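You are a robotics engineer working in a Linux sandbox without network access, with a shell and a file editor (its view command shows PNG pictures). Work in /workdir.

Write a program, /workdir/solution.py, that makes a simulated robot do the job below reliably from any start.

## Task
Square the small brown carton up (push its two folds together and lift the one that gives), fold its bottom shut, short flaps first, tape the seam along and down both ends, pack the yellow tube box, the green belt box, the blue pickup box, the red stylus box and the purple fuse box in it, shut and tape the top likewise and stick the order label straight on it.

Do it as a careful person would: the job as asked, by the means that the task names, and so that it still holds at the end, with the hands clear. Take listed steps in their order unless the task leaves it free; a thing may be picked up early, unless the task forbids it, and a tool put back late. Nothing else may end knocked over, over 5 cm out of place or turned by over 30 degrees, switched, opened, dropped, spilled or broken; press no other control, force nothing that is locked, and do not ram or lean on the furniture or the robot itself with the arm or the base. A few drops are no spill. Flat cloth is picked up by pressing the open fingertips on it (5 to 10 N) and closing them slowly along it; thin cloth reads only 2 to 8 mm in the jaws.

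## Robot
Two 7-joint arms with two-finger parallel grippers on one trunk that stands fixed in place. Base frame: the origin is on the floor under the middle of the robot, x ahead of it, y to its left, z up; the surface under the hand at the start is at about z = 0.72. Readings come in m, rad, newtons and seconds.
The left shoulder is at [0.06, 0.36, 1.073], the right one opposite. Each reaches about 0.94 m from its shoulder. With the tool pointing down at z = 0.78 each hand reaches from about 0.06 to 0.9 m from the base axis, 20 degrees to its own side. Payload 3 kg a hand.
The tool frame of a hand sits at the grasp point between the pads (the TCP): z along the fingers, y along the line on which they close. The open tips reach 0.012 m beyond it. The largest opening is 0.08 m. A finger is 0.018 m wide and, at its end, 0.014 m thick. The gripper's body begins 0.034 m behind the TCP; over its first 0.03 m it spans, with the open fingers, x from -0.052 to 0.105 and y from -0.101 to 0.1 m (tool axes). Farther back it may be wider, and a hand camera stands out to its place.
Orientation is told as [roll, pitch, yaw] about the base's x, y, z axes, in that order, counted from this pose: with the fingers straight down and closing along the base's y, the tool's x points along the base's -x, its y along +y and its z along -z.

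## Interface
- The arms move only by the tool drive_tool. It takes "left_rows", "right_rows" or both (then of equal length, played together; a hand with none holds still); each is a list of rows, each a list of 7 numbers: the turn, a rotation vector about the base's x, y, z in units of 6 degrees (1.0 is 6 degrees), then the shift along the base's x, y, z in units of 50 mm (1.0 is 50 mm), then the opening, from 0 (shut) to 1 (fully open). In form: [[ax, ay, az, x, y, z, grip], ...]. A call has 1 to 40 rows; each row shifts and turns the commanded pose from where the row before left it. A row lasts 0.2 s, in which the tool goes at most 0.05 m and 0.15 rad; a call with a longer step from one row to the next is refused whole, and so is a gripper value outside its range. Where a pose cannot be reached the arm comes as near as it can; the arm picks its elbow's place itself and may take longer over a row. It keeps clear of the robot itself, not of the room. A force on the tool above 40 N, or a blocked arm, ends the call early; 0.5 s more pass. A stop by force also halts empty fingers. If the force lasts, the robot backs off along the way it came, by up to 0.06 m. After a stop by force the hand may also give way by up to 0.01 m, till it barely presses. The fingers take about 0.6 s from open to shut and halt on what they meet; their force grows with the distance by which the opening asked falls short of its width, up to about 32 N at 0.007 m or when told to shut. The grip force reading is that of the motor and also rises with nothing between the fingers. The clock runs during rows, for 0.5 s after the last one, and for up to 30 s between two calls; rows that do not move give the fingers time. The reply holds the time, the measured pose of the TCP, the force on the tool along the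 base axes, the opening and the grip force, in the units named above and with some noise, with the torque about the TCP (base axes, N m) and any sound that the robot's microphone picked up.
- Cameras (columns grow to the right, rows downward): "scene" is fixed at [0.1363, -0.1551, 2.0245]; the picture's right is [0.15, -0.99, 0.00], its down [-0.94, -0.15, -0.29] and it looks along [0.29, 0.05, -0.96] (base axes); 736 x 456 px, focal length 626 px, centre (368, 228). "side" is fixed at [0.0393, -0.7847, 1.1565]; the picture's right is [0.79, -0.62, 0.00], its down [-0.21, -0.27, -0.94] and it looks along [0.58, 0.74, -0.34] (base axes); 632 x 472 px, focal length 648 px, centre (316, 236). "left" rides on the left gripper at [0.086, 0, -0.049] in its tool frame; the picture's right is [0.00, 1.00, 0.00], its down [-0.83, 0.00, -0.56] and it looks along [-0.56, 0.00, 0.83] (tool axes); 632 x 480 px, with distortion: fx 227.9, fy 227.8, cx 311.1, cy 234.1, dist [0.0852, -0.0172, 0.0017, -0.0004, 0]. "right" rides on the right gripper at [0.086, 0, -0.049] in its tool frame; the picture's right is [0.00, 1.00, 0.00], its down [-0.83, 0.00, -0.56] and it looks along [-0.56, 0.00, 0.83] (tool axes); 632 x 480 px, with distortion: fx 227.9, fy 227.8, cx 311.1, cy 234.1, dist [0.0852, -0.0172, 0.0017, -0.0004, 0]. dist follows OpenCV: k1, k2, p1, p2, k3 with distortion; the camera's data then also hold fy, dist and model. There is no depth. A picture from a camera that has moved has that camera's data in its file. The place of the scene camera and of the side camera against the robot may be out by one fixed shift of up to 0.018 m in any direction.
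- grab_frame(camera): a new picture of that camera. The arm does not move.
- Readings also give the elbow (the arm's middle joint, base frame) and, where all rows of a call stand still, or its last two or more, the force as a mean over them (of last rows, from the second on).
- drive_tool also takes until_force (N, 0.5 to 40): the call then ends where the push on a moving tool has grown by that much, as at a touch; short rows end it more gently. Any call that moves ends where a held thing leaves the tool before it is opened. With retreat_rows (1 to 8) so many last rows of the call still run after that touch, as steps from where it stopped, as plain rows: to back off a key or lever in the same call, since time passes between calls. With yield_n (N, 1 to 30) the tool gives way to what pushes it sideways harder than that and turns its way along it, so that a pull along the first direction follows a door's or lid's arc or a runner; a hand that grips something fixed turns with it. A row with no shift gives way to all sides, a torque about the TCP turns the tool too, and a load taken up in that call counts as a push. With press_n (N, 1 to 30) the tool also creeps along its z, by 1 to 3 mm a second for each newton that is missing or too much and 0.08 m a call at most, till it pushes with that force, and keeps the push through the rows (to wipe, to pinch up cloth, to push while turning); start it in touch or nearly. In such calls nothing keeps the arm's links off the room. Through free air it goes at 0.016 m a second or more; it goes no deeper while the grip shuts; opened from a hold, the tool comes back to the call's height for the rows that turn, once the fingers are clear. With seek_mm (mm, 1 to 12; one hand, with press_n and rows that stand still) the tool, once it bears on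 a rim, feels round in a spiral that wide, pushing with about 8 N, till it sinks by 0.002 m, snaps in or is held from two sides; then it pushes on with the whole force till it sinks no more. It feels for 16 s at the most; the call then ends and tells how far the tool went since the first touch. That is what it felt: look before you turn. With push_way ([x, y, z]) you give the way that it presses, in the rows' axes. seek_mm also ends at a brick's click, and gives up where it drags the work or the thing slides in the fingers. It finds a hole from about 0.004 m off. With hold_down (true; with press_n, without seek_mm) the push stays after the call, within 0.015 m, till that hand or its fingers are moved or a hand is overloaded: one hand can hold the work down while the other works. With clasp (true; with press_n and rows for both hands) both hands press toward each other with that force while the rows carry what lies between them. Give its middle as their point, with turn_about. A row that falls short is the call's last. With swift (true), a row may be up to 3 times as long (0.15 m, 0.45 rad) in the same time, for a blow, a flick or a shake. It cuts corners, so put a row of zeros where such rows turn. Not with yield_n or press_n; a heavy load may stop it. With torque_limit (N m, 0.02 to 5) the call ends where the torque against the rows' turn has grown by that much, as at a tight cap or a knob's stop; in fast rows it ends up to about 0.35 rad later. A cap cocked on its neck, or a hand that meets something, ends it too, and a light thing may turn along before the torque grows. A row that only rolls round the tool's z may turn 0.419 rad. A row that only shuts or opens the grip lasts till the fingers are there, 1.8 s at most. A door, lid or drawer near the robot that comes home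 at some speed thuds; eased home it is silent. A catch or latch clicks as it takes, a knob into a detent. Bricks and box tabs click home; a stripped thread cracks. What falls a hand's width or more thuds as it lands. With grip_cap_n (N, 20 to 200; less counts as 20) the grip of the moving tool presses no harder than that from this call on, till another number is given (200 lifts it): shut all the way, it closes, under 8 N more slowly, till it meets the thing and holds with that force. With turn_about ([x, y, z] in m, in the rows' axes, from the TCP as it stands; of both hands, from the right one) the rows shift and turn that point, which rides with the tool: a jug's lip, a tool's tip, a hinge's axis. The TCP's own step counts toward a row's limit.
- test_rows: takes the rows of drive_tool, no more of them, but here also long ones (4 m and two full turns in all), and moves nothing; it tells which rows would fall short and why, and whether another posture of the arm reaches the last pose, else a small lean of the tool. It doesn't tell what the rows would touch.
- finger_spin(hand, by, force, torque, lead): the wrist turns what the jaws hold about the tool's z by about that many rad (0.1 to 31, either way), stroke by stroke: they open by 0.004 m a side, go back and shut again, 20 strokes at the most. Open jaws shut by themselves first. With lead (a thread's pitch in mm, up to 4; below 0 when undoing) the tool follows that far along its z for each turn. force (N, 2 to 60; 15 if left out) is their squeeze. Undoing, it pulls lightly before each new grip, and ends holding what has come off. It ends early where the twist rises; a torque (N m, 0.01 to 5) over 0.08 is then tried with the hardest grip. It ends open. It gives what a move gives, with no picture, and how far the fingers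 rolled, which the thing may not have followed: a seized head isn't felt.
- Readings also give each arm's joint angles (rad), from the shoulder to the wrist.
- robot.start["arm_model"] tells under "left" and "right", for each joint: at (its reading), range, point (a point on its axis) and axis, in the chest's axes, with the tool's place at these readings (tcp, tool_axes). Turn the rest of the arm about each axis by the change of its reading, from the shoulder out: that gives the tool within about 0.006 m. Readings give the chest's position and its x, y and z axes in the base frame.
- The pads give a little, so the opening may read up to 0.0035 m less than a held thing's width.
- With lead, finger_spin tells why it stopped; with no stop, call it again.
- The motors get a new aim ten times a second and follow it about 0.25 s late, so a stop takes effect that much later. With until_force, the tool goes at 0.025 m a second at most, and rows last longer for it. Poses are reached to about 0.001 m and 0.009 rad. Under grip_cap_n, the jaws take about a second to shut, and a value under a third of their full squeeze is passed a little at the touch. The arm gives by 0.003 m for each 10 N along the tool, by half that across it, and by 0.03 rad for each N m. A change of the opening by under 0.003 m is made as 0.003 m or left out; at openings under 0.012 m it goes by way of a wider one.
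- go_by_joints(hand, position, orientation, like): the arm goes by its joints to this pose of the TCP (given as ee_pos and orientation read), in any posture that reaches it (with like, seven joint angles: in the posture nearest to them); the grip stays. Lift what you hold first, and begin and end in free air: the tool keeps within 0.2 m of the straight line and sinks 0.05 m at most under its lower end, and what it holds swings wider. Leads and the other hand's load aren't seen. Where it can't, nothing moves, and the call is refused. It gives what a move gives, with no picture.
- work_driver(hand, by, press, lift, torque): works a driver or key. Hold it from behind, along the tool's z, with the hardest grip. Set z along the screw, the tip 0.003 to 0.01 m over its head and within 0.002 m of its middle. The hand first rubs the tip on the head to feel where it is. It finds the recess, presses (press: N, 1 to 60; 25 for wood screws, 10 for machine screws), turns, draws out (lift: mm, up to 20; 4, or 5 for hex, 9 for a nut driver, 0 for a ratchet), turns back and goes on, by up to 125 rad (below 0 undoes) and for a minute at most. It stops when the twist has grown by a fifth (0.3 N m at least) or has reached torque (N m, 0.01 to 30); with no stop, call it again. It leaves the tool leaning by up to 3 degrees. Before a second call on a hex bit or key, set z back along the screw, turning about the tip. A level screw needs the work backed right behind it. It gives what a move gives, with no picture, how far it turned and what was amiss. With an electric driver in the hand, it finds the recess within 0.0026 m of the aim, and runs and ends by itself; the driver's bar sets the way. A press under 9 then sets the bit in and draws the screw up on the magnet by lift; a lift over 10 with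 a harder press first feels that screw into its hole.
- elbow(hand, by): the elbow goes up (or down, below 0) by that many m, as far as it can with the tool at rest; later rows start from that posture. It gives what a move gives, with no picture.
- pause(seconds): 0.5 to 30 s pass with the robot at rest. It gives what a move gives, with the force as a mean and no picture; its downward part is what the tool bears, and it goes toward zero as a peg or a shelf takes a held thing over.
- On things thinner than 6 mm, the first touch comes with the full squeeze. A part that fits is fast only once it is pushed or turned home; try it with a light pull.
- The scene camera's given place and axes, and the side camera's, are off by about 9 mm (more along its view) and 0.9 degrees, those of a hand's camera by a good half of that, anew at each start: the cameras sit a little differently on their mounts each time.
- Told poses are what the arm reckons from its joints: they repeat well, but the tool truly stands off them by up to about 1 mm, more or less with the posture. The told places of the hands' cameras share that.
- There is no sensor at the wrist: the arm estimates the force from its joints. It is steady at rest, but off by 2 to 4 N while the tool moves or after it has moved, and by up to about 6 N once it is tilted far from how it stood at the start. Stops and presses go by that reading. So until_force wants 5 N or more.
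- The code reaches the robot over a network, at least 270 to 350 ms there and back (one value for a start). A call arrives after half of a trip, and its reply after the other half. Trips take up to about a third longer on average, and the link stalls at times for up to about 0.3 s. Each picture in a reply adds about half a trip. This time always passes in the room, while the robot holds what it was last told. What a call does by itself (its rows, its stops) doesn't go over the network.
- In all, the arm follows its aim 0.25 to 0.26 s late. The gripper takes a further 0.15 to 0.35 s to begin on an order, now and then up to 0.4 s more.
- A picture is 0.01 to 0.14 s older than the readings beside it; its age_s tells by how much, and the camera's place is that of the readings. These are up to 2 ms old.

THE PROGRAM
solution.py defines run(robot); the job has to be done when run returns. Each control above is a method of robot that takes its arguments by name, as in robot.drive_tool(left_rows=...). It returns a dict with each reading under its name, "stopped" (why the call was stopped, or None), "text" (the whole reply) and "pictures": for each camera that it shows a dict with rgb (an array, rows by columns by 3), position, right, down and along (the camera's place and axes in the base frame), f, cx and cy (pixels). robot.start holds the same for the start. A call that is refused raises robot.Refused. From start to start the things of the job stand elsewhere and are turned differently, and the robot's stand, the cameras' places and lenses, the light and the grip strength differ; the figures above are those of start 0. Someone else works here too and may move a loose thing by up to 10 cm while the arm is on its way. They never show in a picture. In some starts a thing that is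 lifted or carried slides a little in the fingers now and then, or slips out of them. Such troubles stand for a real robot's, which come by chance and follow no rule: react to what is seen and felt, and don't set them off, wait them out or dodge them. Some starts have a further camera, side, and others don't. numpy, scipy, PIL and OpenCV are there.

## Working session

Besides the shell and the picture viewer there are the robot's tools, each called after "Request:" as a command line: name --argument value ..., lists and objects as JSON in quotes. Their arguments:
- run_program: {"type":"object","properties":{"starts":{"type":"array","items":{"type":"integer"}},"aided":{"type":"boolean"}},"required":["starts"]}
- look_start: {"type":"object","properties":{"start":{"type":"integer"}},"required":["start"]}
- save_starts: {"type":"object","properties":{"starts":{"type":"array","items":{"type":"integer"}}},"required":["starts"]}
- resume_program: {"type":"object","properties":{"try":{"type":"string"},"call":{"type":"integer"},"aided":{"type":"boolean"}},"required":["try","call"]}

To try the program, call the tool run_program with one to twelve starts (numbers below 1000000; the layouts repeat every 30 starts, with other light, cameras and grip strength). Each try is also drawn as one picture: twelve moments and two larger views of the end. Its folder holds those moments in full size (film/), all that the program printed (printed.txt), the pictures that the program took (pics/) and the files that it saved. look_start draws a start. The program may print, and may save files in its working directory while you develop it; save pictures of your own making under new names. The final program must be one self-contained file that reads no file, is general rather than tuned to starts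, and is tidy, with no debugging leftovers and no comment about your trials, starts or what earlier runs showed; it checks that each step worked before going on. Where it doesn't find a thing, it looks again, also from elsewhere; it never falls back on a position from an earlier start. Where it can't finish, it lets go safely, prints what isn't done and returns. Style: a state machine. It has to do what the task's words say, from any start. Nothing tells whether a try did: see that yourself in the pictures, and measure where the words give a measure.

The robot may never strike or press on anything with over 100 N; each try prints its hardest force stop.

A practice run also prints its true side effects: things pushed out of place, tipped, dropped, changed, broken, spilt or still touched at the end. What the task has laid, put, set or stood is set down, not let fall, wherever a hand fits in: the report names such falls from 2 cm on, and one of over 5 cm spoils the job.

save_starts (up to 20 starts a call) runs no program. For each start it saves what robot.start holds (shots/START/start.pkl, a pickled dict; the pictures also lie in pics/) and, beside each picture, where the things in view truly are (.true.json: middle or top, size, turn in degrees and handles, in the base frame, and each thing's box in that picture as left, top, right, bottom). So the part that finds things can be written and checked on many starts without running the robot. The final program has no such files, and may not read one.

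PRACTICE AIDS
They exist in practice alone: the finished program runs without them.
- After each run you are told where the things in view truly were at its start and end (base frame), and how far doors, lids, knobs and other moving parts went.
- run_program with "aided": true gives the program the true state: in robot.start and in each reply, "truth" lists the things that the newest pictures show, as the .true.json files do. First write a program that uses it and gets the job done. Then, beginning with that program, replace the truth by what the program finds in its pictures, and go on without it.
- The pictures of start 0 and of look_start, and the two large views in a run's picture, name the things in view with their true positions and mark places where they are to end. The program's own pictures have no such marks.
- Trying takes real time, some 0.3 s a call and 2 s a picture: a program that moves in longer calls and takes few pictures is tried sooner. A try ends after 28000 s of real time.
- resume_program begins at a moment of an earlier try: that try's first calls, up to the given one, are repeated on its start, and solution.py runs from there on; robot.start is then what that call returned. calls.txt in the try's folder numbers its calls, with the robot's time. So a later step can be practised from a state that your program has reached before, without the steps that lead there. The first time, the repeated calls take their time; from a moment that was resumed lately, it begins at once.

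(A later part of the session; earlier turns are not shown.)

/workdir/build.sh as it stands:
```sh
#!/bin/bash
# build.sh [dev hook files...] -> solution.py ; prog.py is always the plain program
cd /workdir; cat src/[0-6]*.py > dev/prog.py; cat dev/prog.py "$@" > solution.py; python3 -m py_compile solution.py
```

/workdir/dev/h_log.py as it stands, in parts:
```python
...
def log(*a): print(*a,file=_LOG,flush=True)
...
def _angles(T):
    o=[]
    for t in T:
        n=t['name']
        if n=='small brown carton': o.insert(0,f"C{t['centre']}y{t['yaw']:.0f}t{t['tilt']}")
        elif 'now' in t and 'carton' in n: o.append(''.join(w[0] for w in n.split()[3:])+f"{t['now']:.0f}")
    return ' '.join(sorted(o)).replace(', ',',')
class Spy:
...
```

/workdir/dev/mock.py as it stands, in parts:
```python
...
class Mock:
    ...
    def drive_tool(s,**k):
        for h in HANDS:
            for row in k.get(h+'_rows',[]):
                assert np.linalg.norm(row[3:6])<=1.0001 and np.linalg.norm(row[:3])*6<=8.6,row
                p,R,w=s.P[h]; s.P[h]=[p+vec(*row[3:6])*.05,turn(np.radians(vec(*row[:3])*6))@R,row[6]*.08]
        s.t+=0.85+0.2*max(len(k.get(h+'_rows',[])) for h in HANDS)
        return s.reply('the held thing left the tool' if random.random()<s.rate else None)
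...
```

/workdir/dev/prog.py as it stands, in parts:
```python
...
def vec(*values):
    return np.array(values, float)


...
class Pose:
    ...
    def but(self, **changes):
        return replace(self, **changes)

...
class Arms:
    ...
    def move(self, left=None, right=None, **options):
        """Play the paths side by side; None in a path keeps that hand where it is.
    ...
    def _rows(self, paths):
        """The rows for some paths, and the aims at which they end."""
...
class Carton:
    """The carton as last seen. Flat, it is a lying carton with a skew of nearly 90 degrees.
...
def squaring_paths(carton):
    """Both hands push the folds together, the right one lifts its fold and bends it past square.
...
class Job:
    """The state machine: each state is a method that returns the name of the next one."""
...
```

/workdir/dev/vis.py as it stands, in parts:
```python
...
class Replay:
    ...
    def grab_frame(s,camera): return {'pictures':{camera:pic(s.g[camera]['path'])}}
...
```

Request:
run_program --starts '[3006,3028]' --aided true

```text
start 3006: the program ran to its end; ended at 84 s after 40 calls; force stops 0; side effects: none; picture: runs/096_start3006/film.png
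truly, at the start (base frame, m): small brown carton middle [0.635, -0.082, 0.732], turned -90.0 degrees; yellow tube box middle [0.854, 0.085, 0.742], turned 112.0 degrees; small brown carton inside top [0.598, -0.083, 0.801], turned -90.0 degrees; green belt box middle [0.705, 0.105, 0.741], turned -90.0 degrees; blue pickup box middle [0.819, 0.2, 0.745], turned 20.0 degrees; red stylus box middle [0.62, 0.07, 0.743], turned -90.0 degrees; purple fuse box middle [0.554, 0.093, 0.741], turned 40.0 degrees; order label middle [0.723, -0.408, 0.805], turned -90.0 degrees; small brown carton back bottom flap middle [0.557, -0.217, 0.74], turned to 0.0 degrees (shut 90.0, open 0.0); small brown carton back wall middle [0.635, -0.217, 0.74], turned to 178.0 degrees (shut 90.0, open 0.0); small brown carton front bottom flap middle [0.557, -0.082, 0.732], turned to 0.0 degrees (shut 90.0, open 0.0); packing job board middle [0.66, -0.2, 0.725], turned -90.0 degrees; small brown carton left bottom flap middle [0.561, -0.05, 0.738], turned to 0.0 degrees (shut 90.0, open 0.0); small brown carton back top flap middle [0.713, -0.217, 0.74], turned to 0.0 degrees (shut 90.0, open 0.0); small brown carton left wall middle [0.635, -0.05, 0.738], turned to 2.0 degrees (shut 90.0, open 0.0); small brown carton front top flap middle [0.713, -0.082, 0.732], turned to 0.0 degrees (shut 90.0, open 0.0)
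truly, at the end (base frame, m): small brown carton middle [0.636, -0.168, 0.732], turned -90.0 degrees; yellow tube box middle [0.854, 0.085, 0.742], turned 111.0 degrees; small brown carton inside top [0.599, -0.168, 0.801], turned -90.0 degrees; green belt box middle [0.705, 0.105, 0.741], turned -90.0 degrees; blue pickup box middle [0.819, 0.2, 0.745], turned 20.0 degrees; red stylus box middle [0.62, 0.07, 0.743], turned -90.0 degrees; purple fuse box middle [0.554, 0.093, 0.741], turned 40.0 degrees; order label middle [0.723, -0.408, 0.805], turned -90.0 degrees; small brown carton back wall middle [0.636, -0.175, 0.87], turned to 93.0 degrees (shut 90.0, open 0.0); small brown carton back bottom flap middle [0.558, -0.175, 0.87], turned to 0.0 degrees (shut 90.0, open 0.0); small brown carton back top flap middle [0.714, -0.175, 0.87], turned to 0.0 degrees (shut 90.0, open 0.0); small brown carton left wall middle [0.636, -0.07, 0.801], turned to 87.0 degrees (shut 90.0, open 0.0); small brown carton right wall middle [0.636, -0.273, 0.801], turned to 87.0 degrees (shut 90.0, open 0.0); small brown carton left bottom flap middle [0.562, -0.07, 0.801], turned to 0.0 degrees (shut 90.0, open 0.0); small brown carton left top flap middle [0.71, -0.07, 0.801], turned to 0.0 degrees (shut 90.0, open 0.0); small brown carton right bottom flap middle [0.562, -0.273, 0.801], turned to -0.0 degrees (shut 90.0, open 0.0)
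truly, parts that move: small brown carton back bottom flap turns from 90 (shut) to 0 (open) degrees: 0 at the start, 0 to 0 on the way, 0 at the end; small brown carton back wall turns from 90 (shut) to 0 (open) degrees: 178 at the start, 46.3 to 178 on the way, 93 at the end; small brown carton front bottom flap turns from 90 (shut) to 0 (open) degrees: 0 at the start, 0 to 0 on the way, 0 at the end; small brown carton left bottom flap turns from 90 (shut) to 0 (open) degrees: 0 at the start, 0 to 0 on the way, 0 at the end; small brown carton back top flap turns from 90 (shut) to 0 (open) degrees: 0 at the start, 0 to 0 on the way, 0 at the end; small brown carton left wall turns from 90 (shut) to 0 (open) degrees: 2 at the start, 2 to 133.7 on the way, 87 at the end; small brown carton front top flap turns from 90 (shut) to 0 (open) degrees: 0 at the start, 0 to 0 on the way, 0 at the end; small brown carton left top flap turns from 90 (shut) to 0 (open) degrees: 0 at the start, 0 to 0 on the way, 0 at the end

start 3028: the program ran to its end; ended at 117 s after 56 calls; force stops 0; side effects: none; picture: runs/096_start3028/film.png
truly, at the start (base frame, m): small brown carton middle [0.635, -0.032, 0.732], turned -90.0 degrees; yellow tube box middle [0.785, 0.155, 0.747], turned -90.0 degrees; small brown carton inside top [0.598, -0.033, 0.801], turned -90.0 degrees; green belt box middle [0.863, 0.125, 0.736], turned -25.0 degrees; blue pickup box middle [0.507, 0.206, 0.747], turned 81.0 degrees; red stylus box middle [0.8, -0.042, 0.743], turned -170.0 degrees; purple fuse box middle [0.533, 0.119, 0.741], turned -109.0 degrees; order label middle [0.723, -0.358, 0.805], turned -90.0 degrees; small brown carton back bottom flap middle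 [0.557, -0.167, 0.74], turned to 0.0 degrees (shut 90.0, open 0.0); small brown carton back wall middle [0.635, -0.167, 0.74], turned to 178.0 degrees (shut 90.0, open 0.0); packing job board middle [0.66, -0.15, 0.725], turned -90.0 degrees; small brown carton back top flap middle [0.713, -0.167, 0.74], turned to 0.0 degrees (shut 90.0, open 0.0); small brown carton front bottom flap middle [0.557, -0.032, 0.732], turned to 0.0 degrees (shut 90.0, open 0.0); label feeder middle [0.761, -0.358, 0.767], turned -90.0 degrees; red tape gun middle [0.661, -0.485, 0.759], turned 180.0 degrees; small brown carton left wall middle [0.635, 0.0, 0.738], turned to 2.0 degrees (shut 90.0, open 0.0)
truly, at the end (base frame, m): small brown carton middle [0.634, -0.119, 0.732], turned -91.0 degrees; yellow tube box middle [0.785, 0.155, 0.747], turned -90.0 degrees; small brown carton inside top [0.597, -0.119, 0.801], turned -91.0 degrees; green belt box middle [0.863, 0.125, 0.736], turned -25.0 degrees; blue pickup box middle [0.507, 0.206, 0.747], turned 81.0 degrees; red stylus box middle [0.731, 0.309, 0.733], turned -90.0 degrees; purple fuse box middle [0.533, 0.119, 0.741], turned -109.0 degrees; order label middle [0.723, -0.358, 0.805], turned -90.0 degrees; small brown carton back wall middle [0.634, -0.125, 0.87], turned to 92.7 degrees (shut 90.0, open 0.0); small brown carton back top flap middle [0.711, -0.126, 0.87], turned to 0.0 degrees (shut 90.0, open 0.0); small brown carton back bottom flap middle [0.556, -0.124, 0.87], turned to 0.0 degrees (shut 90.0, open 0.0); small brown carton left wall middle [0.635, -0.021, 0.801], turned to 87.3 degrees (shut 90.0, open 0.0); small brown carton right wall middle [0.632, -0.224, 0.801], turned to 87.3 degrees (shut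 90.0, open 0.0); small brown carton left top flap middle [0.709, -0.021, 0.801], turned to 0.0 degrees (shut 90.0, open 0.0); small brown carton left bottom flap middle [0.561, -0.02, 0.801], turned to 0.0 degrees (shut 90.0, open 0.0); small brown carton right top flap middle [0.706, -0.225, 0.801], turned to -0.0 degrees (shut 90.0, open 0.0)
truly, parts that move: small brown carton back bottom flap turns from 90 (shut) to 0 (open) degrees: 0 at the start, 0 to 0 on the way, 0 at the end; small brown carton back wall turns from 90 (shut) to 0 (open) degrees: 178 at the start, 46.2 to 178 on the way, 92.7 at the end; small brown carton back top flap turns from 90 (shut) to 0 (open) degrees: 0 at the start, 0 to 0 on the way, 0 at the end; small brown carton front bottom flap turns from 90 (shut) to 0 (open) degrees: 0 at the start, 0 to 0.1 on the way, 0.1 at the end; small brown carton left wall turns from 90 (shut) to 0 (open) degrees: 2 at the start, 2 to 133.8 on the way, 87.3 at the end; small brown carton left bottom flap turns from 90 (shut) to 0 (open) degrees: 0 at the start, 0 to 0 on the way, 0 at the end; small brown carton left top flap turns from 90 (shut) to 0 (open) degrees: 0 at the start, 0 to 0 on the way, 0 at the end; small brown carton front top flap turns from 90 (shut) to 0 (open) degrees: 0 at the start, 0 to 0 on the way, 0 at the end
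```

```bash
cd /workdir; for s in 3006 3028; do awk '/\] square/{p=1} p' runs/096_start$s/log.txt | sed 's/small brown//; s/ [a-z]*f-\?[0-9]*//g; s/w0\.0[0-9]*//g' | cut -c1-150 | paste - - | cut -c1-230 | head -24; done
```

```text
[1] square t=10 lying 0.634 -0.150 y-0.3 s88 [0 0 0 0]	  #10 t34 drive l[0.6352,0.0315,0.8444]F[-1,-1,1] r[0.619,-0.2848,0.8569]F[0,-2,0]  C[0.635,-0.082,0.732]y-90t0 bw178 lw2 rw2
  #10 ~ le[0.4,-0.1,-0.1][-0.1,0.3,-0.0] re[0.5,0.8,0.3][-0.1,0.3,0.3] G0	  #11 t35 drive l[0.635,0.0315,0.7569]F[2,-1,0] r[0.6195,-0.2848,0.768]F[-1,-2,0]  C[0.635,-0.082,0.732]y-90t0 bw178 lw2 rw2
  #11 ~ le[0.2,-0.1,0.4][-0.1,0.3,-0.1] re[1.0,0.8,-0.6][-0.1,0.3,0.3] G0	  #12 t36 drive l[0.6348,0.0311,0.7445]F[0,-1,1] r[0.6187,-0.2851,0.7559]F[-1,-1,0]  C[0.635,-0.082,0.732]y-90t0 bw178 lw2 rw2
  #12 ~ le[-0.0,-0.5,0.0][-0.1,0.3,-0.1] re[0.2,0.5,-0.7][-0.1,0.3,0.3] G0	  #13 t38 drive l[0.6374,0.0262,0.7444]F[-1,18,4] r[0.6194,-0.2791,0.7563]F[-2,-21,-1]  C[0.636,-0.083,0.732]y-90t0 bw178 lw2 rw2
  #13 ~ le[2.6,10.1,-0.1][0.6,0.4,0.2] re[0.9,-9.0,-0.3][-1.0,0.3,-0.4] G0	  #14 t40 drive l[0.6378,0.0264,0.7443]F[0,18,4] r[0.6205,-0.2789,0.7632]F[-1,-18,0]  C[0.637,-0.083,0.732]y-90t0 bw175 lw5 rw5
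  #14 ~ le[3.0,10.7,-0.2][0.6,0.4,0.2] re[2.0,-8.7,-0.4][-1.0,0.2,-0.4] G1	  #15 t41 drive l[0.6378,0.0258,0.7443]F[2,15,3] r[0.6193,-0.2789,0.7707]F[-1,-15,0]  C[0.637,-0.083,0.732]y-90t0 bw172 lw8 rw8
  #15 ~ le[3.0,8.8,-0.2][0.5,0.3,0.2] re[0.8,-6.5,0.1][-0.8,0.2,-0.1] G0	  #16 t42 drive l[0.6368,0.024,0.7443]F[2,11,3] r[0.6194,-0.2793,0.7798]F[-1,-12,1]  C[0.636,-0.085,0.732]y-90t0 bw168 lw12 rw12
  #16 ~ le[2.0,6.6,-0.2][0.4,0.3,0.0] re[0.9,-4.8,-0.1][-0.7,0.2,-0.0] G0	  #17 t44 drive l[0.6371,0.0221,0.7444]F[1,10,2] r[0.619,-0.2796,0.7888]F[-1,-9,1]  C[0.636,-0.087,0.732]y-90t0 bw165 lw15 rw15
  #17 ~ le[2.3,5.8,-0.1][0.3,0.3,0.0] re[0.5,-3.8,-0.3][-0.6,0.2,-0.0] G0	  #18 t45 drive l[0.6357,0.02,0.7442]F[0,7,0] r[0.6197,-0.2806,0.7982]F[-1,-8,0]  C[0.635,-0.09,0.734]y-90t1 bw163 lw17 rw17
  #18 ~ le[0.9,4.6,-0.9][0.2,0.1,0.1] re[1.2,-3.5,0.2][-0.5,0.2,-0.0] G0	  #19 t46 drive l[0.6357,0.0157,0.7451]F[0,5,-1] r[0.6198,-0.2804,0.8088]F[-1,-8,1]  C[0.636,-0.096,0.733]y-90t1 bw155 lw25 rw25
  #19 ~ le[0.9,3.4,-0.8][0.3,-0.0,0.0] re[1.3,-2.6,-0.1][-0.5,0.2,0.0] G0	  #20 t47 drive l[0.6356,0.0099,0.7458]F[0,8,0] r[0.6197,-0.2816,0.8195]F[-1,-9,1]  C[0.635,-0.102,0.734]y-90t1 bw149 lw31 rw31
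  #20 ~ le[0.9,4.4,-0.9][0.0,0.2,0.2] re[1.2,-3.2,0.1][-0.5,0.2,-0.0] G0	  #21 t49 drive l[0.6367,-0.0059,0.7469]F[1,10,0] r[0.6204,-0.2831,0.8407]F[-2,-9,5]  C[0.636,-0.119,0.735]y-90t2 bw137 lw43 rw43
  #21 ~ le[2.0,5.8,-0.9][0.4,0.2,0.2] re[1.9,-3.4,2.1][-0.8,0.2,-0.0] G0	  #22 t50 drive l[0.6368,-0.0225,0.7475]F[1,10,1] r[0.6205,-0.2828,0.858]F[-2,-7,6]  C[0.637,-0.137,0.737]y-90t3 bw126 lw54 rw54
  #22 ~ le[2.2,6.0,-1.0][0.3,-0.1,0.2] re[2.0,-2.5,2.7][-0.9,0.1,0.1] G0	  #23 t52 drive l[0.6371,-0.0412,0.7484]F[-1,8,1] r[0.62,-0.2829,0.8708]F[-2,-7,6]  C[0.637,-0.156,0.738]y-90t4 bw115 lw65 rw65
  #23 ~ le[2.6,5.2,-0.0][0.1,-0.1,-0.0] re[1.5,-1.9,2.0][-0.7,0.1,-0.0] G1	  #24 t53 drive l[0.6362,-0.059,0.7471]F[-1,8,2] r[0.6204,-0.2823,0.8793]F[-2,-5,6]  C[0.636,-0.174,0.738]y-90t3 bw107 lw73 rw73
  #24 ~ le[1.8,4.1,-1.3][0.0,0.1,-0.0] re[1.9,-0.8,2.3][-0.7,0.1,0.1] G0	  #25 t56 drive l[0.6351,-0.0521,0.7485]F[-1,-1,2] r[0.6195,-0.2701,0.8754]F[-1,-5,7]  C[0.635,-0.168,0.732]y-90t0 bw108 lw72 rw72
  #25 ~ le[0.6,0.0,0.1][-0.2,0.0,-0.3] re[1.0,-0.1,2.4][-0.1,0.1,0.1] G0	  #26 t57 drive l[0.6351,-0.0432,0.7586]F[-1,-2,1] r[0.6194,-0.2617,0.8778]F[-2,-6,8]  C[0.635,-0.168,0.732]y-90t0 bw104 lw76 rw76
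  #26 ~ le[0.6,-0.1,0.2][-0.2,0.0,-0.3] re[0.8,-0.9,3.2][-0.1,0.1,0.1] G0	  #27 t58 drive l[0.6349,-0.0275,0.7887]F[0,-2,1] r[0.6198,-0.2299,0.8822]F[-3,-2,13]  C[0.636,-0.168,0.732]y-90t0 bw91 lw89 rw89
  #27 ~ le[0.3,0.6,0.3][-0.2,-0.1,-0.2] re[1.1,0.5,5.7][-0.3,0.0,0.1] G0	  #28 t60 drive l[0.6347,-0.0031,0.8381]F[0,-2,3] r[0.6199,-0.205,0.8804]F[-4,-1,13]  C[0.636,-0.168,0.732]y-90t0 bw80 lw100 rw100
  #28 ~ le[0.0,0.0,-0.3][-0.2,0.0,-0.3] re[1.1,2.0,5.8][-0.5,0.1,0.1] G0	  #29 t61 drive l[0.6348,0.0166,0.9081]F[0,-1,0] r[0.62,-0.1816,0.8745]F[-4,1,12]  C[0.636,-0.168,0.732]y-90t0 bw70 lw110 rw110
  #29 ~ le[0.0,-0.3,-0.3][-0.2,0.0,-0.1] re[1.1,2.9,5.8][-0.8,0.1,0.1] G0	  #30 t62 drive r[0.62,-0.1555,0.862]F[-2,4,12]  C[0.636,-0.168,0.732]y-90t0 bw57 lw123 rw123
  #30 ~ re[1.0,4.1,5.5][-0.6,0.1,0.4] G0	  #31 t68 drive r[0.6201,-0.1413,0.8446]F[-2,0,2]  C[0.636,-0.169,0.732]y-90t0 bw46 lw134 rw134
  #31 ~ re[1.0,1.7,0.3][0.1,0.2,0.4] G0	  #32 t70 drive r[0.6199,-0.1563,0.8597]F[0,-2,0]  C[0.636,-0.168,0.732]y-90t0 bw56 lw124 rw124
  #32 ~ re[0.9,1.3,-0.5][-0.0,0.2,0.3] G0	  #33 t72 drive r[0.6194,-0.1875,0.878]F[-1,-1,0]  C[0.636,-0.168,0.732]y-90t0 bw72 lw108 rw108
[3] square t=58 lying 0.635 -0.101 y-0.3 s88 [0 0 0 0]	  #26 t66 drive l[0.6366,0.0798,0.8456]F[2,-3,-2] r[0.6179,-0.2361,0.8569]F[3,-2,0]  C[0.635,-0.032,0.732]y-90t0 bw178 lw2 rw2
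  #26 ~ le[0.7,-1.0,1.1][0.2,0.3,-0.3] re[-1.5,0.3,-0.8][-0.1,0.2,0.0] G0	  #27 t67 drive l[0.637,0.0813,0.7573]F[2,-2,-1] r[0.6182,-0.2357,0.7691]F[1,-1,1]  C[0.635,-0.032,0.732]y-90t0 bw178 lw2 rw2
  #27 ~ le[1.1,0.5,0.8][0.2,0.3,-0.3] re[-1.2,0.7,-0.6][-0.0,0.3,0.0] G0	  #28 t68 drive l[0.6367,0.0806,0.7458]F[3,-1,0] r[0.6188,-0.2359,0.7568]F[1,-2,2]  C[0.635,-0.032,0.732]y-90t0 bw178 lw2 rw2
  #28 ~ le[0.8,-0.2,1.3][0.2,0.3,-0.3] re[-0.6,0.5,-0.9][-0.0,0.2,0.0] G0	  #29 t70 drive l[0.6383,0.075,0.7455]F[2,20,4] r[0.6189,-0.2308,0.757]F[-1,-21,0]  C[0.635,-0.033,0.732]y-91t0 bw178 lw2 rw2
  #29 ~ le[2.5,9.7,1.0][0.9,0.4,0.1] re[-0.6,-9.9,-0.7][-1.0,0.2,-0.5] G0	  #30 t72 drive l[0.6383,0.0749,0.7455]F[2,20,3] r[0.619,-0.2308,0.7633]F[1,-20,-2]  C[0.635,-0.034,0.732]y-91t0 bw175 lw5 rw5
  #30 ~ le[2.5,10.0,1.0][0.9,0.4,0.1] re[-0.5,-9.9,-0.3][-1.0,0.2,-0.4] G0	  #31 t73 drive l[0.6384,0.0748,0.7454]F[2,19,4] r[0.6192,-0.2304,0.77]F[1,-17,0]  C[0.635,-0.034,0.732]y-91t0 bw172 lw8 rw8
  #31 ~ le[2.6,8.6,0.9][0.9,0.4,-0.0] re[-0.2,-7.3,-0.6][-0.9,0.2,-0.4] G0	  #32 t74 drive l[0.6386,0.0729,0.7452]F[2,14,3] r[0.6188,-0.2308,0.7796]F[0,-13,1]  C[0.635,-0.036,0.732]y-91t0 bw168 lw12 rw12
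  #32 ~ le[2.8,6.3,0.7][0.7,0.3,-0.0] re[-0.6,-5.6,-0.3][-0.7,0.1,-0.4] G0	  #33 t75 drive l[0.6384,0.0715,0.7453]F[3,12,1] r[0.6186,-0.2309,0.7882]F[1,-10,0]  C[0.635,-0.038,0.732]y-91t0 bw165 lw15 rw15
  #33 ~ le[2.6,6.0,0.8][0.6,0.3,-0.1] re[-0.8,-4.3,-0.9][-0.6,0.2,-0.2] G0	  #34 t77 drive l[0.637,0.0681,0.7448]F[2,7,-1] r[0.619,-0.2322,0.7976]F[1,-8,2]  C[0.634,-0.042,0.732]y-90t0 bw160 lw20 rw20
  #34 ~ le[1.2,3.5,-0.3][0.5,0.3,-0.3] re[-0.4,-4.3,-0.4][-0.5,0.1,-0.2] G0	  #35 t78 drive l[0.6374,0.0648,0.7459]F[1,6,0] r[0.6185,-0.2322,0.8084]F[2,-8,1]  C[0.634,-0.046,0.733]y-91t1 bw155 lw25 rw25
  #35 ~ le[1.6,3.2,-0.0][0.7,0.2,0.1] re[-0.9,-3.7,-0.5][-0.4,0.1,-0.2] G0	  #36 t79 drive l[0.638,0.0588,0.7476]F[1,7,0] r[0.6188,-0.2331,0.8196]F[2,-10,0]  C[0.635,-0.053,0.734]y-91t1 bw149 lw31 rw31
  #36 ~ le[2.2,4.1,0.9][0.7,-0.0,0.1] re[-0.6,-3.9,0.2][-0.5,0.1,-0.2] G0	  #37 t81 drive l[0.6386,0.0435,0.7488]F[1,10,-1] r[0.6194,-0.2347,0.8404]F[2,-10,7]  C[0.635,-0.07,0.736]y-91t2 bw137 lw43 rw43
  #37 ~ le[2.9,6.0,1.0][0.6,-0.0,-0.1] re[-0.0,-4.2,1.8][-0.8,0.0,-0.4] G0	  #38 t82 drive l[0.6388,0.0276,0.7493]F[0,9,0] r[0.6199,-0.2341,0.8572]F[2,-8,5]  C[0.635,-0.087,0.737]y-91t3 bw126 lw54 rw54
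  #38 ~ le[3.2,6.8,0.8][0.7,-0.2,0.0] re[0.5,-3.0,1.9][-0.8,0.0,-0.2] G0	  #39 t84 drive l[0.6383,0.0081,0.7485]F[0,9,0] r[0.6192,-0.2339,0.8706]F[1,-6,8]  C[0.635,-0.106,0.738]y-91t4 bw115 lw65 rw65
  #39 ~ le[2.8,5.3,0.1][0.3,-0.0,0.2] re[-0.2,-2.2,1.8][-0.7,0.0,-0.2] G0	  #40 t85 drive l[0.6379,-0.0096,0.7488]F[0,7,0] r[0.6197,-0.2332,0.8792]F[0,-4,6]  C[0.634,-0.124,0.738]y-91t4 bw106 lw74 rw74
  #40 ~ le[2.5,4.3,0.4][0.2,-0.0,0.1] re[0.3,-1.0,2.2][-0.6,0.0,-0.1] G0	  #41 t87 drive l[0.6367,-0.0034,0.7498]F[0,-2,1] r[0.6187,-0.2219,0.8749]F[3,-4,6]  C[0.634,-0.119,0.732]y-91t0 bw108 lw72 rw72
  #41 ~ le[1.2,-0.5,1.4][0.0,0.1,-0.1] re[-0.8,-1.1,1.9][-0.2,-0.1,-0.1] G0	  #42 t89 drive l[0.6369,0.0057,0.7595]F[1,-1,1] r[0.619,-0.2131,0.8776]F[2,-3,9]  C[0.634,-0.119,0.732]y-91t0 bw104 lw76 rw76
  #42 ~ le[1.4,-0.4,1.1][0.0,0.1,-0.1] re[-0.5,-1.5,3.0][-0.2,-0.2,-0.1] G0	  #43 t90 drive l[0.6361,0.0206,0.7894]F[0,-4,-2] r[0.6194,-0.1804,0.8819]F[1,-3,14]  C[0.634,-0.119,0.732]y-91t0 bw90 lw90 rw90
  #43 ~ le[0.5,-0.5,1.0][0.0,0.1,-0.1] re[-0.2,0.7,5.4][-0.3,-0.3,-0.2] G0	  #44 t92 drive l[0.6366,0.0462,0.8389]F[-1,-5,0] r[0.6198,-0.1567,0.8802]F[2,-1,10]  C[0.634,-0.119,0.732]y-91t0 bw80 lw100 rw100
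  #44 ~ le[0.9,0.1,0.5][0.0,0.1,-0.1] re[0.0,1.1,5.6][-0.5,-0.2,-0.1] G0	  #45 t94 drive l[0.6367,0.0656,0.9096]F[-1,-3,-1] r[0.62,-0.1325,0.8741]F[5,2,12]  C[0.634,-0.119,0.732]y-91t0 bw70 lw110 rw110
  #45 ~ le[0.9,-0.5,1.2][0.0,0.1,-0.1] re[0.1,2.8,5.4][-0.6,-0.2,-0.0] G0	  #46 t95 drive r[0.6201,-0.1064,0.8613]F[2,3,11]  C[0.634,-0.119,0.732]y-91t0 bw57 lw123 rw123
  #46 ~ re[0.1,3.9,4.8][-0.5,-0.2,-0.0] G0	  #47 t101 drive r[0.619,-0.0927,0.8441]F[1,0,2]  C[0.634,-0.12,0.732]y-91t0 bw46 lw134 rw134
  #47 ~ re[-1.1,1.1,-0.2][-0.0,0.0,-0.0] G0	  #48 t102 drive r[0.6188,-0.1072,0.8593]F[1,0,-1]  C[0.634,-0.119,0.732]y-91t0 bw55 lw125 rw125
  #48 ~ re[-1.2,1.2,-0.9][0.0,-0.1,-0.1] G0	  #49 t103 drive r[0.6188,-0.1382,0.8779]F[1,-1,-1]  C[0.634,-0.119,0.732]y-91t0 bw72 lw108 rw108
```

```bash
cd /workdir; python3 - <<'E'
import glob,re,collections
S=collections.defaultdict(list)
for d in sorted(glob.glob('runs/0[789]*')):
    if int(d[5:8])<76 or int(d[5:8])>94: continue
    try: L=open(d+'/log.txt').read().split('\n')
    except: continue
    q=[i for i,l in enumerate(L) if '] square' in l]
    if not q or '[0] survey' not in L[0]: continue
    x=float(L[q[0]].split()[4]); y=float(L[q[0]].split()[5])
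    m=[l for l in L[q[0]:q[0]+6] if 'drive' in l][1]
    S[round(x,2)].append((len(q),d[5:8]+'_'+d.split('start')[1],y,re.findall(r'F\[[^\]]*\]',m),re.findall(r't\d+ ',m.split('C[')[-1])))
for x in sorted(S):
    print(x,len(S[x]),'retries',sum(n>1 for n,*_ in S[x]))
    for r in S[x]:
        if x>0.6 or r[0]>1: print('   ',r)
E
```

```text
0.43 7 retries 0
0.44 2 retries 0
0.48 7 retries 1
    (4, '076_19', -0.001, ['F[0,2,2]', 'F[-1,-2,2]'], ['t0 '])
0.49 9 retries 1
    (2, '082_78', -0.15, ['F[-1,0,-1]', 'F[0,-2,0]'], ['t0 '])
0.53 6 retries 2
    (2, '076_1005', 0.051, ['F[0,3,-8]', 'F[-2,-8,12]'], ['t4 '])
    (2, '076_60', -0.152, ['F[0,0,2]', 'F[-3,-4,5]'], ['t172 '])
0.54 3 retries 0
0.57 1 retries 0
0.58 9 retries 1
    (2, '076_72', 0.041, ['F[1,2,-5]', 'F[-3,-7,12]'], ['t3 '])
0.6 1 retries 0
0.64 11 retries 7
    (1, '076_61', 0.05, ['F[-1,1,1]', 'F[0,-3,8]'], ['t0 '])
    (2, '076_66', -0.151, ['F[-2,1,-7]', 'F[-1,-7,12]'], ['t3 '])
    (2, '076_88', -0.101, ['F[1,1,-8]', 'F[1,-7,10]'], ['t4 '])
    (2, '082_88', -0.1, ['F[0,0,-2]', 'F[0,0,0]'], ['t0 '])
    (1, '088_2004', -0.051, ['F[1,0,0]', 'F[0,-2,7]'], ['t0 '])
    (3, '088_2008', -0.1, ['F[1,0,0]', 'F[0,-2,2]'], ['t0 '])
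    (3, '090_2011', 0.05, ['F[-1,3,-2]', 'F[2,-1,1]'], ['t0 '])
    (2, '090_2012', 0.0, ['F[2,1,-2]', 'F[-2,-1,0]'], ['t1 '])
    (1, '090_2015', -0.051, ['F[0,1,-6]', 'F[-4,-6,13]'], ['t4 '])
    (2, '090_2016', -0.15, ['F[5,0,-6]', 'F[-2,-6,12]'], ['t3 '])
    (1, '094_2012', 0.0, ['F[2,-2,-2]', 'F[1,-2,4]'], ['t0 '])
```

View /workdir/runs/095_start3006/film/02_43s.png

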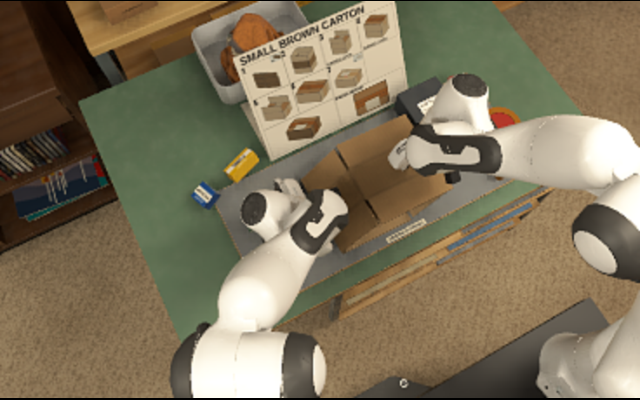

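```bash
cd /workdir; cat > dev/h_t1.py <<'E'

def run(robot):
    spy=Spy(robot); j=spy.job=Job(spy); arms=j.arms; j.carton=c=Carton('lying',0.6344,-0.1502,-0.3,88)
    L,R=squaring_paths(c); arms.aim={'left':L[2],'right':R[2]}
    rows,goal=arms._rows({'left':L[3:],'right':R[3:]})
    for a,b in zip(CUTS,CUTS[1:]):
        r=spy.drive_tool(left_rows=rows['left'][a:b],right_rows=rows['right'][a:b])
        print(b,r['t'],r['left_ee_pos'],r['left_wrist_force'],r['right_ee_pos'],r['right_wrist_force'],r['right_ft_torque'],r['right_gripper_width'],_angles(r['truth'])[:60],r['stopped'],[l for l in r['text'].split('\n') if l.startswith('heard')],r['right_joint angles'])
        for cam in ('left','right'): spy.grab_frame(camera=cam)
        if r['stopped']: break
CUTS=(0,24,26,28,30,34,36)
E
./build.sh dev/h_log.py dev/h_t1.py; sed -n 9,13p runs/095_start3006/calls.txt
```

```text
9 12.1 s grab_frame
10 36.7 s drive_tool
11 43.0 s drive_tool
12 46.4 s drive_tool
13 49.1 s drive_tool
```

Request:
resume_program --try "095_start3006" --call 10 --aided true

```text
start 3006: the program ran to its end; ended at 55 s after 18 calls; force stops 0; side effects: sc carton right is still touched; sc carton back is still touched; sc carton left is still touched; picture: runs/097_start3006/film.png
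truly, at the start (base frame, m): small brown carton middle [0.635, -0.082, 0.732], turned -90.0 degrees; yellow tube box middle [0.854, 0.085, 0.742], turned 112.0 degrees; small brown carton inside top [0.598, -0.083, 0.801], turned -90.0 degrees; green belt box middle [0.705, 0.105, 0.741], turned -90.0 degrees; blue pickup box middle [0.819, 0.2, 0.745], turned 20.0 degrees; red stylus box middle [0.62, 0.07, 0.743], turned -90.0 degrees; purple fuse box middle [0.554, 0.093, 0.741], turned 40.0 degrees; order label middle [0.723, -0.408, 0.805], turned -90.0 degrees; small brown carton back bottom flap middle [0.557, -0.217, 0.74], turned to 0.0 degrees (shut 90.0, open 0.0); small brown carton back wall middle [0.635, -0.217, 0.74], turned to 178.0 degrees (shut 90.0, open 0.0); small brown carton front bottom flap middle [0.557, -0.082, 0.732], turned to 0.0 degrees (shut 90.0, open 0.0); packing job board middle [0.66, -0.2, 0.725], turned -90.0 degrees; small brown carton left bottom flap middle [0.561, -0.05, 0.738], turned to 0.0 degrees (shut 90.0, open 0.0); small brown carton back top flap middle [0.713, -0.217, 0.74], turned to 0.0 degrees (shut 90.0, open 0.0); small brown carton left wall middle [0.635, -0.05, 0.738], turned to 2.0 degrees (shut 90.0, open 0.0); small brown carton front top flap middle [0.713, -0.082, 0.732], turned to 0.0 degrees (shut 90.0, open 0.0)
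truly, at the end (base frame, m): small brown carton middle [0.636, -0.172, 0.738], turned -90.0 degrees; yellow tube box middle [0.854, 0.085, 0.742], turned 112.0 degrees; small brown carton inside top [0.599, -0.176, 0.807], turned -90.0 degrees; green belt box middle [0.705, 0.105, 0.741], turned -90.0 degrees; blue pickup box middle [0.819, 0.2, 0.745], turned 20.0 degrees; red stylus box middle [0.62, 0.07, 0.743], turned -90.0 degrees; purple fuse box middle [0.554, 0.093, 0.741], turned 40.0 degrees; order label middle [0.723, -0.408, 0.805], turned -90.0 degrees; small brown carton back wall middle [0.636, -0.216, 0.869], turned to 105.6 degrees (shut 90.0, open 0.0); small brown carton left wall middle [0.637, -0.093, 0.811], turned to 74.4 degrees (shut 90.0, open 0.0); small brown carton right wall middle [0.636, -0.296, 0.797], turned to 74.4 degrees (shut 90.0, open 0.0); small brown carton back bottom flap middle [0.558, -0.216, 0.869], turned to -0.0 degrees (shut 90.0, open 0.0); small brown carton left bottom flap middle [0.563, -0.092, 0.811], turned to -0.0 degrees (shut 90.0, open 0.0); small brown carton right bottom flap middle [0.562, -0.295, 0.797], turned to -0.0 degrees (shut 90.0, open 0.0); small brown carton left top flap middle [0.71, -0.093, 0.811], turned to -0.0 degrees (shut 90.0, open 0.0); small brown carton back top flap middle [0.714, -0.217, 0.869], turned to 0.0 degrees (shut 90.0, open 0.0)
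truly, parts that move: small brown carton back bottom flap turns from 90 (shut) to 0 (open) degrees: 0 at the start, 0 to 0 on the way, -0 at the end; small brown carton back wall turns from 90 (shut) to 0 (open) degrees: 178 at the start, 105.6 to 178 on the way, 105.6 at the end; small brown carton front bottom flap turns from 90 (shut) to 0 (open) degrees: 0 at the start, 0 to 0 on the way, 0 at the end; small brown carton left bottom flap turns from 90 (shut) to 0 (open) degrees: 0 at the start, 0 to 0 on the way, -0 at the end; small brown carton back top flap turns from 90 (shut) to 0 (open) degrees: 0 at the start, 0 to 0 on the way, 0 at the end; small brown carton left wall turns from 90 (shut) to 0 (open) degrees: 2 at the start, 2 to 74.4 on the way, 74.4 at the end; small brown carton front top flap turns from 90 (shut) to 0 (open) degrees: 0 at the start, 0 to 0 on the way, 0 at the end; small brown carton left top flap turns from 90 (shut) to 0 (open) degrees: 0 at the start, 0 to 0 on the way, -0 at the end
24 42.3 [0.6393, 0.0042, 0.7448] [0.8, 25.6, -2.7] [0.6209, -0.2942, 0.8399] [-1.5, -28.0, 6.6] [-0.78, 0.3, -0.04] 0.0802 C[0.638,-0.106,0.761]y-91t14 bbf0 btf0 bw178 fbf0 ftf0 lbf0  None [] [0.239, 0.421, -0.141, 2.164, 0.447, 0.581, -0.248]
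26 44.5 [0.6358, -0.0167, 0.7478] [0.4, 7.5, 0.3] [0.6199, -0.2851, 0.8503] [-0.7, -7.9, 3.0] [-0.23, 0.04, -0.05] 0.08 C[0.636,-0.131,0.736]y-90t2 bbf-0 btf-0 bw131 fbf0 ftf0 lbf- None [] [0.251, 0.398, -0.141, 2.166, 0.431, 0.6, -0.23]
28 46.8 [0.6378, -0.028, 0.7482] [0.1, 12.1, 0.7] [0.6203, -0.2846, 0.861] [-1.0, -7.8, 7.3] [-0.46, 0.37, -0.05] 0.08 C[0.638,-0.143,0.737]y-91t3 bbf-0 btf0 bw123 fbf0 lbf-0 ltf- None [] [0.248, 0.375, -0.141, 2.166, 0.431, 0.621, -0.229]
30 48.9 [0.6374, -0.0409, 0.7483] [0.6, 9.6, 1.1] [0.62, -0.2838, 0.8702] [-2.8, -7.4, 8.0] [-0.39, 0.19, -0.04] 0.08 C[0.637,-0.156,0.738]y-91t4 bbf-0 btf0 bw116 lbf-0 ltf-0 lw6 None [] [0.25, 0.356, -0.145, 2.168, 0.422, 0.639, -0.22]
34 51.6 [0.637, -0.0572, 0.7484] [1.1, 5.6, 1.2] [0.62, -0.2812, 0.8779] [0.2, -5.4, 5.7] [-0.11, 0.22, 0.07] 0.08 C[0.637,-0.172,0.738]y-91t4 bbf-0 btf0 bw107 lbf-0 ltf-0 lw7 None [] [0.274, 0.34, -0.159, 2.169, 0.372, 0.646, -0.176]
36 53.9 [0.6349, -0.0565, 0.7481] [0.3, -0.7, 0.0] [0.6205, -0.2769, 0.8772] [0.0, -5.2, 8.2] [-0.2, 0.24, 0.04] 0.08 C[0.636,-0.172,0.738]y-90t4 bbf-0 btf0 bw106 lbf-0 ltf-0 lw7 None [] [0.318, 0.346, -0.187, 2.168, 0.297, 0.637, -0.094]
```

```bash
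cd /workdir; cat > dev/h_t1.py <<'E'

def _square(self):
    arms,carton=self.arms,self.carton; self.arms.robot.state='square'
    L,R=squaring_paths(carton); arms.move(L[:3],R[:3]); y=carton.left
    def F(): return (vec(*arms.reading['left_wrist_force'])-vec(*arms.reading['right_wrist_force']))@y/2
    def lw():
        t={t['name']:t for t in arms.reading['truth']}
        w=[180-v['now'] if 'back' in k else v['now'] for k,v in t.items() if k.endswith('wall') and 'now' in v]
        return w[0] if w else -1, t.get('small brown carton',{}).get('tilt')
    F0=F(); out=['x%.2f F0 %.1f'%(carton.x,F0)]
    for push in (0.004,0.006,0.008,0.010,0.012,0.014,0.016):
        l,r=L[2]-y*(0.005+push),R[2]+y*(0.005+push)
        arms.move([l.but(speed=0.02,wait=0.4)],[r.but(speed=0.02,wait=0.4)]); f=F()
        arms.move([l.but(wait=0)],[(r+Z*0.009).but(speed=0.01,wait=0.2)]); a=lw()
        out.append('p%.0f F%.0f>%.0f %s'%(push*1000,f,F(),a))
        if a[0]>4.5 or f>31: break
        arms.move([l.but(wait=0),L[2].but(speed=0.04)],[r.but(speed=0.02),R[2].but(speed=0.04)])
    print(' | '.join(out)); raise SystemExit
Job.square=_square
E
./build.sh dev/h_log.py dev/h_t1.py
```

```text
(no output)
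```

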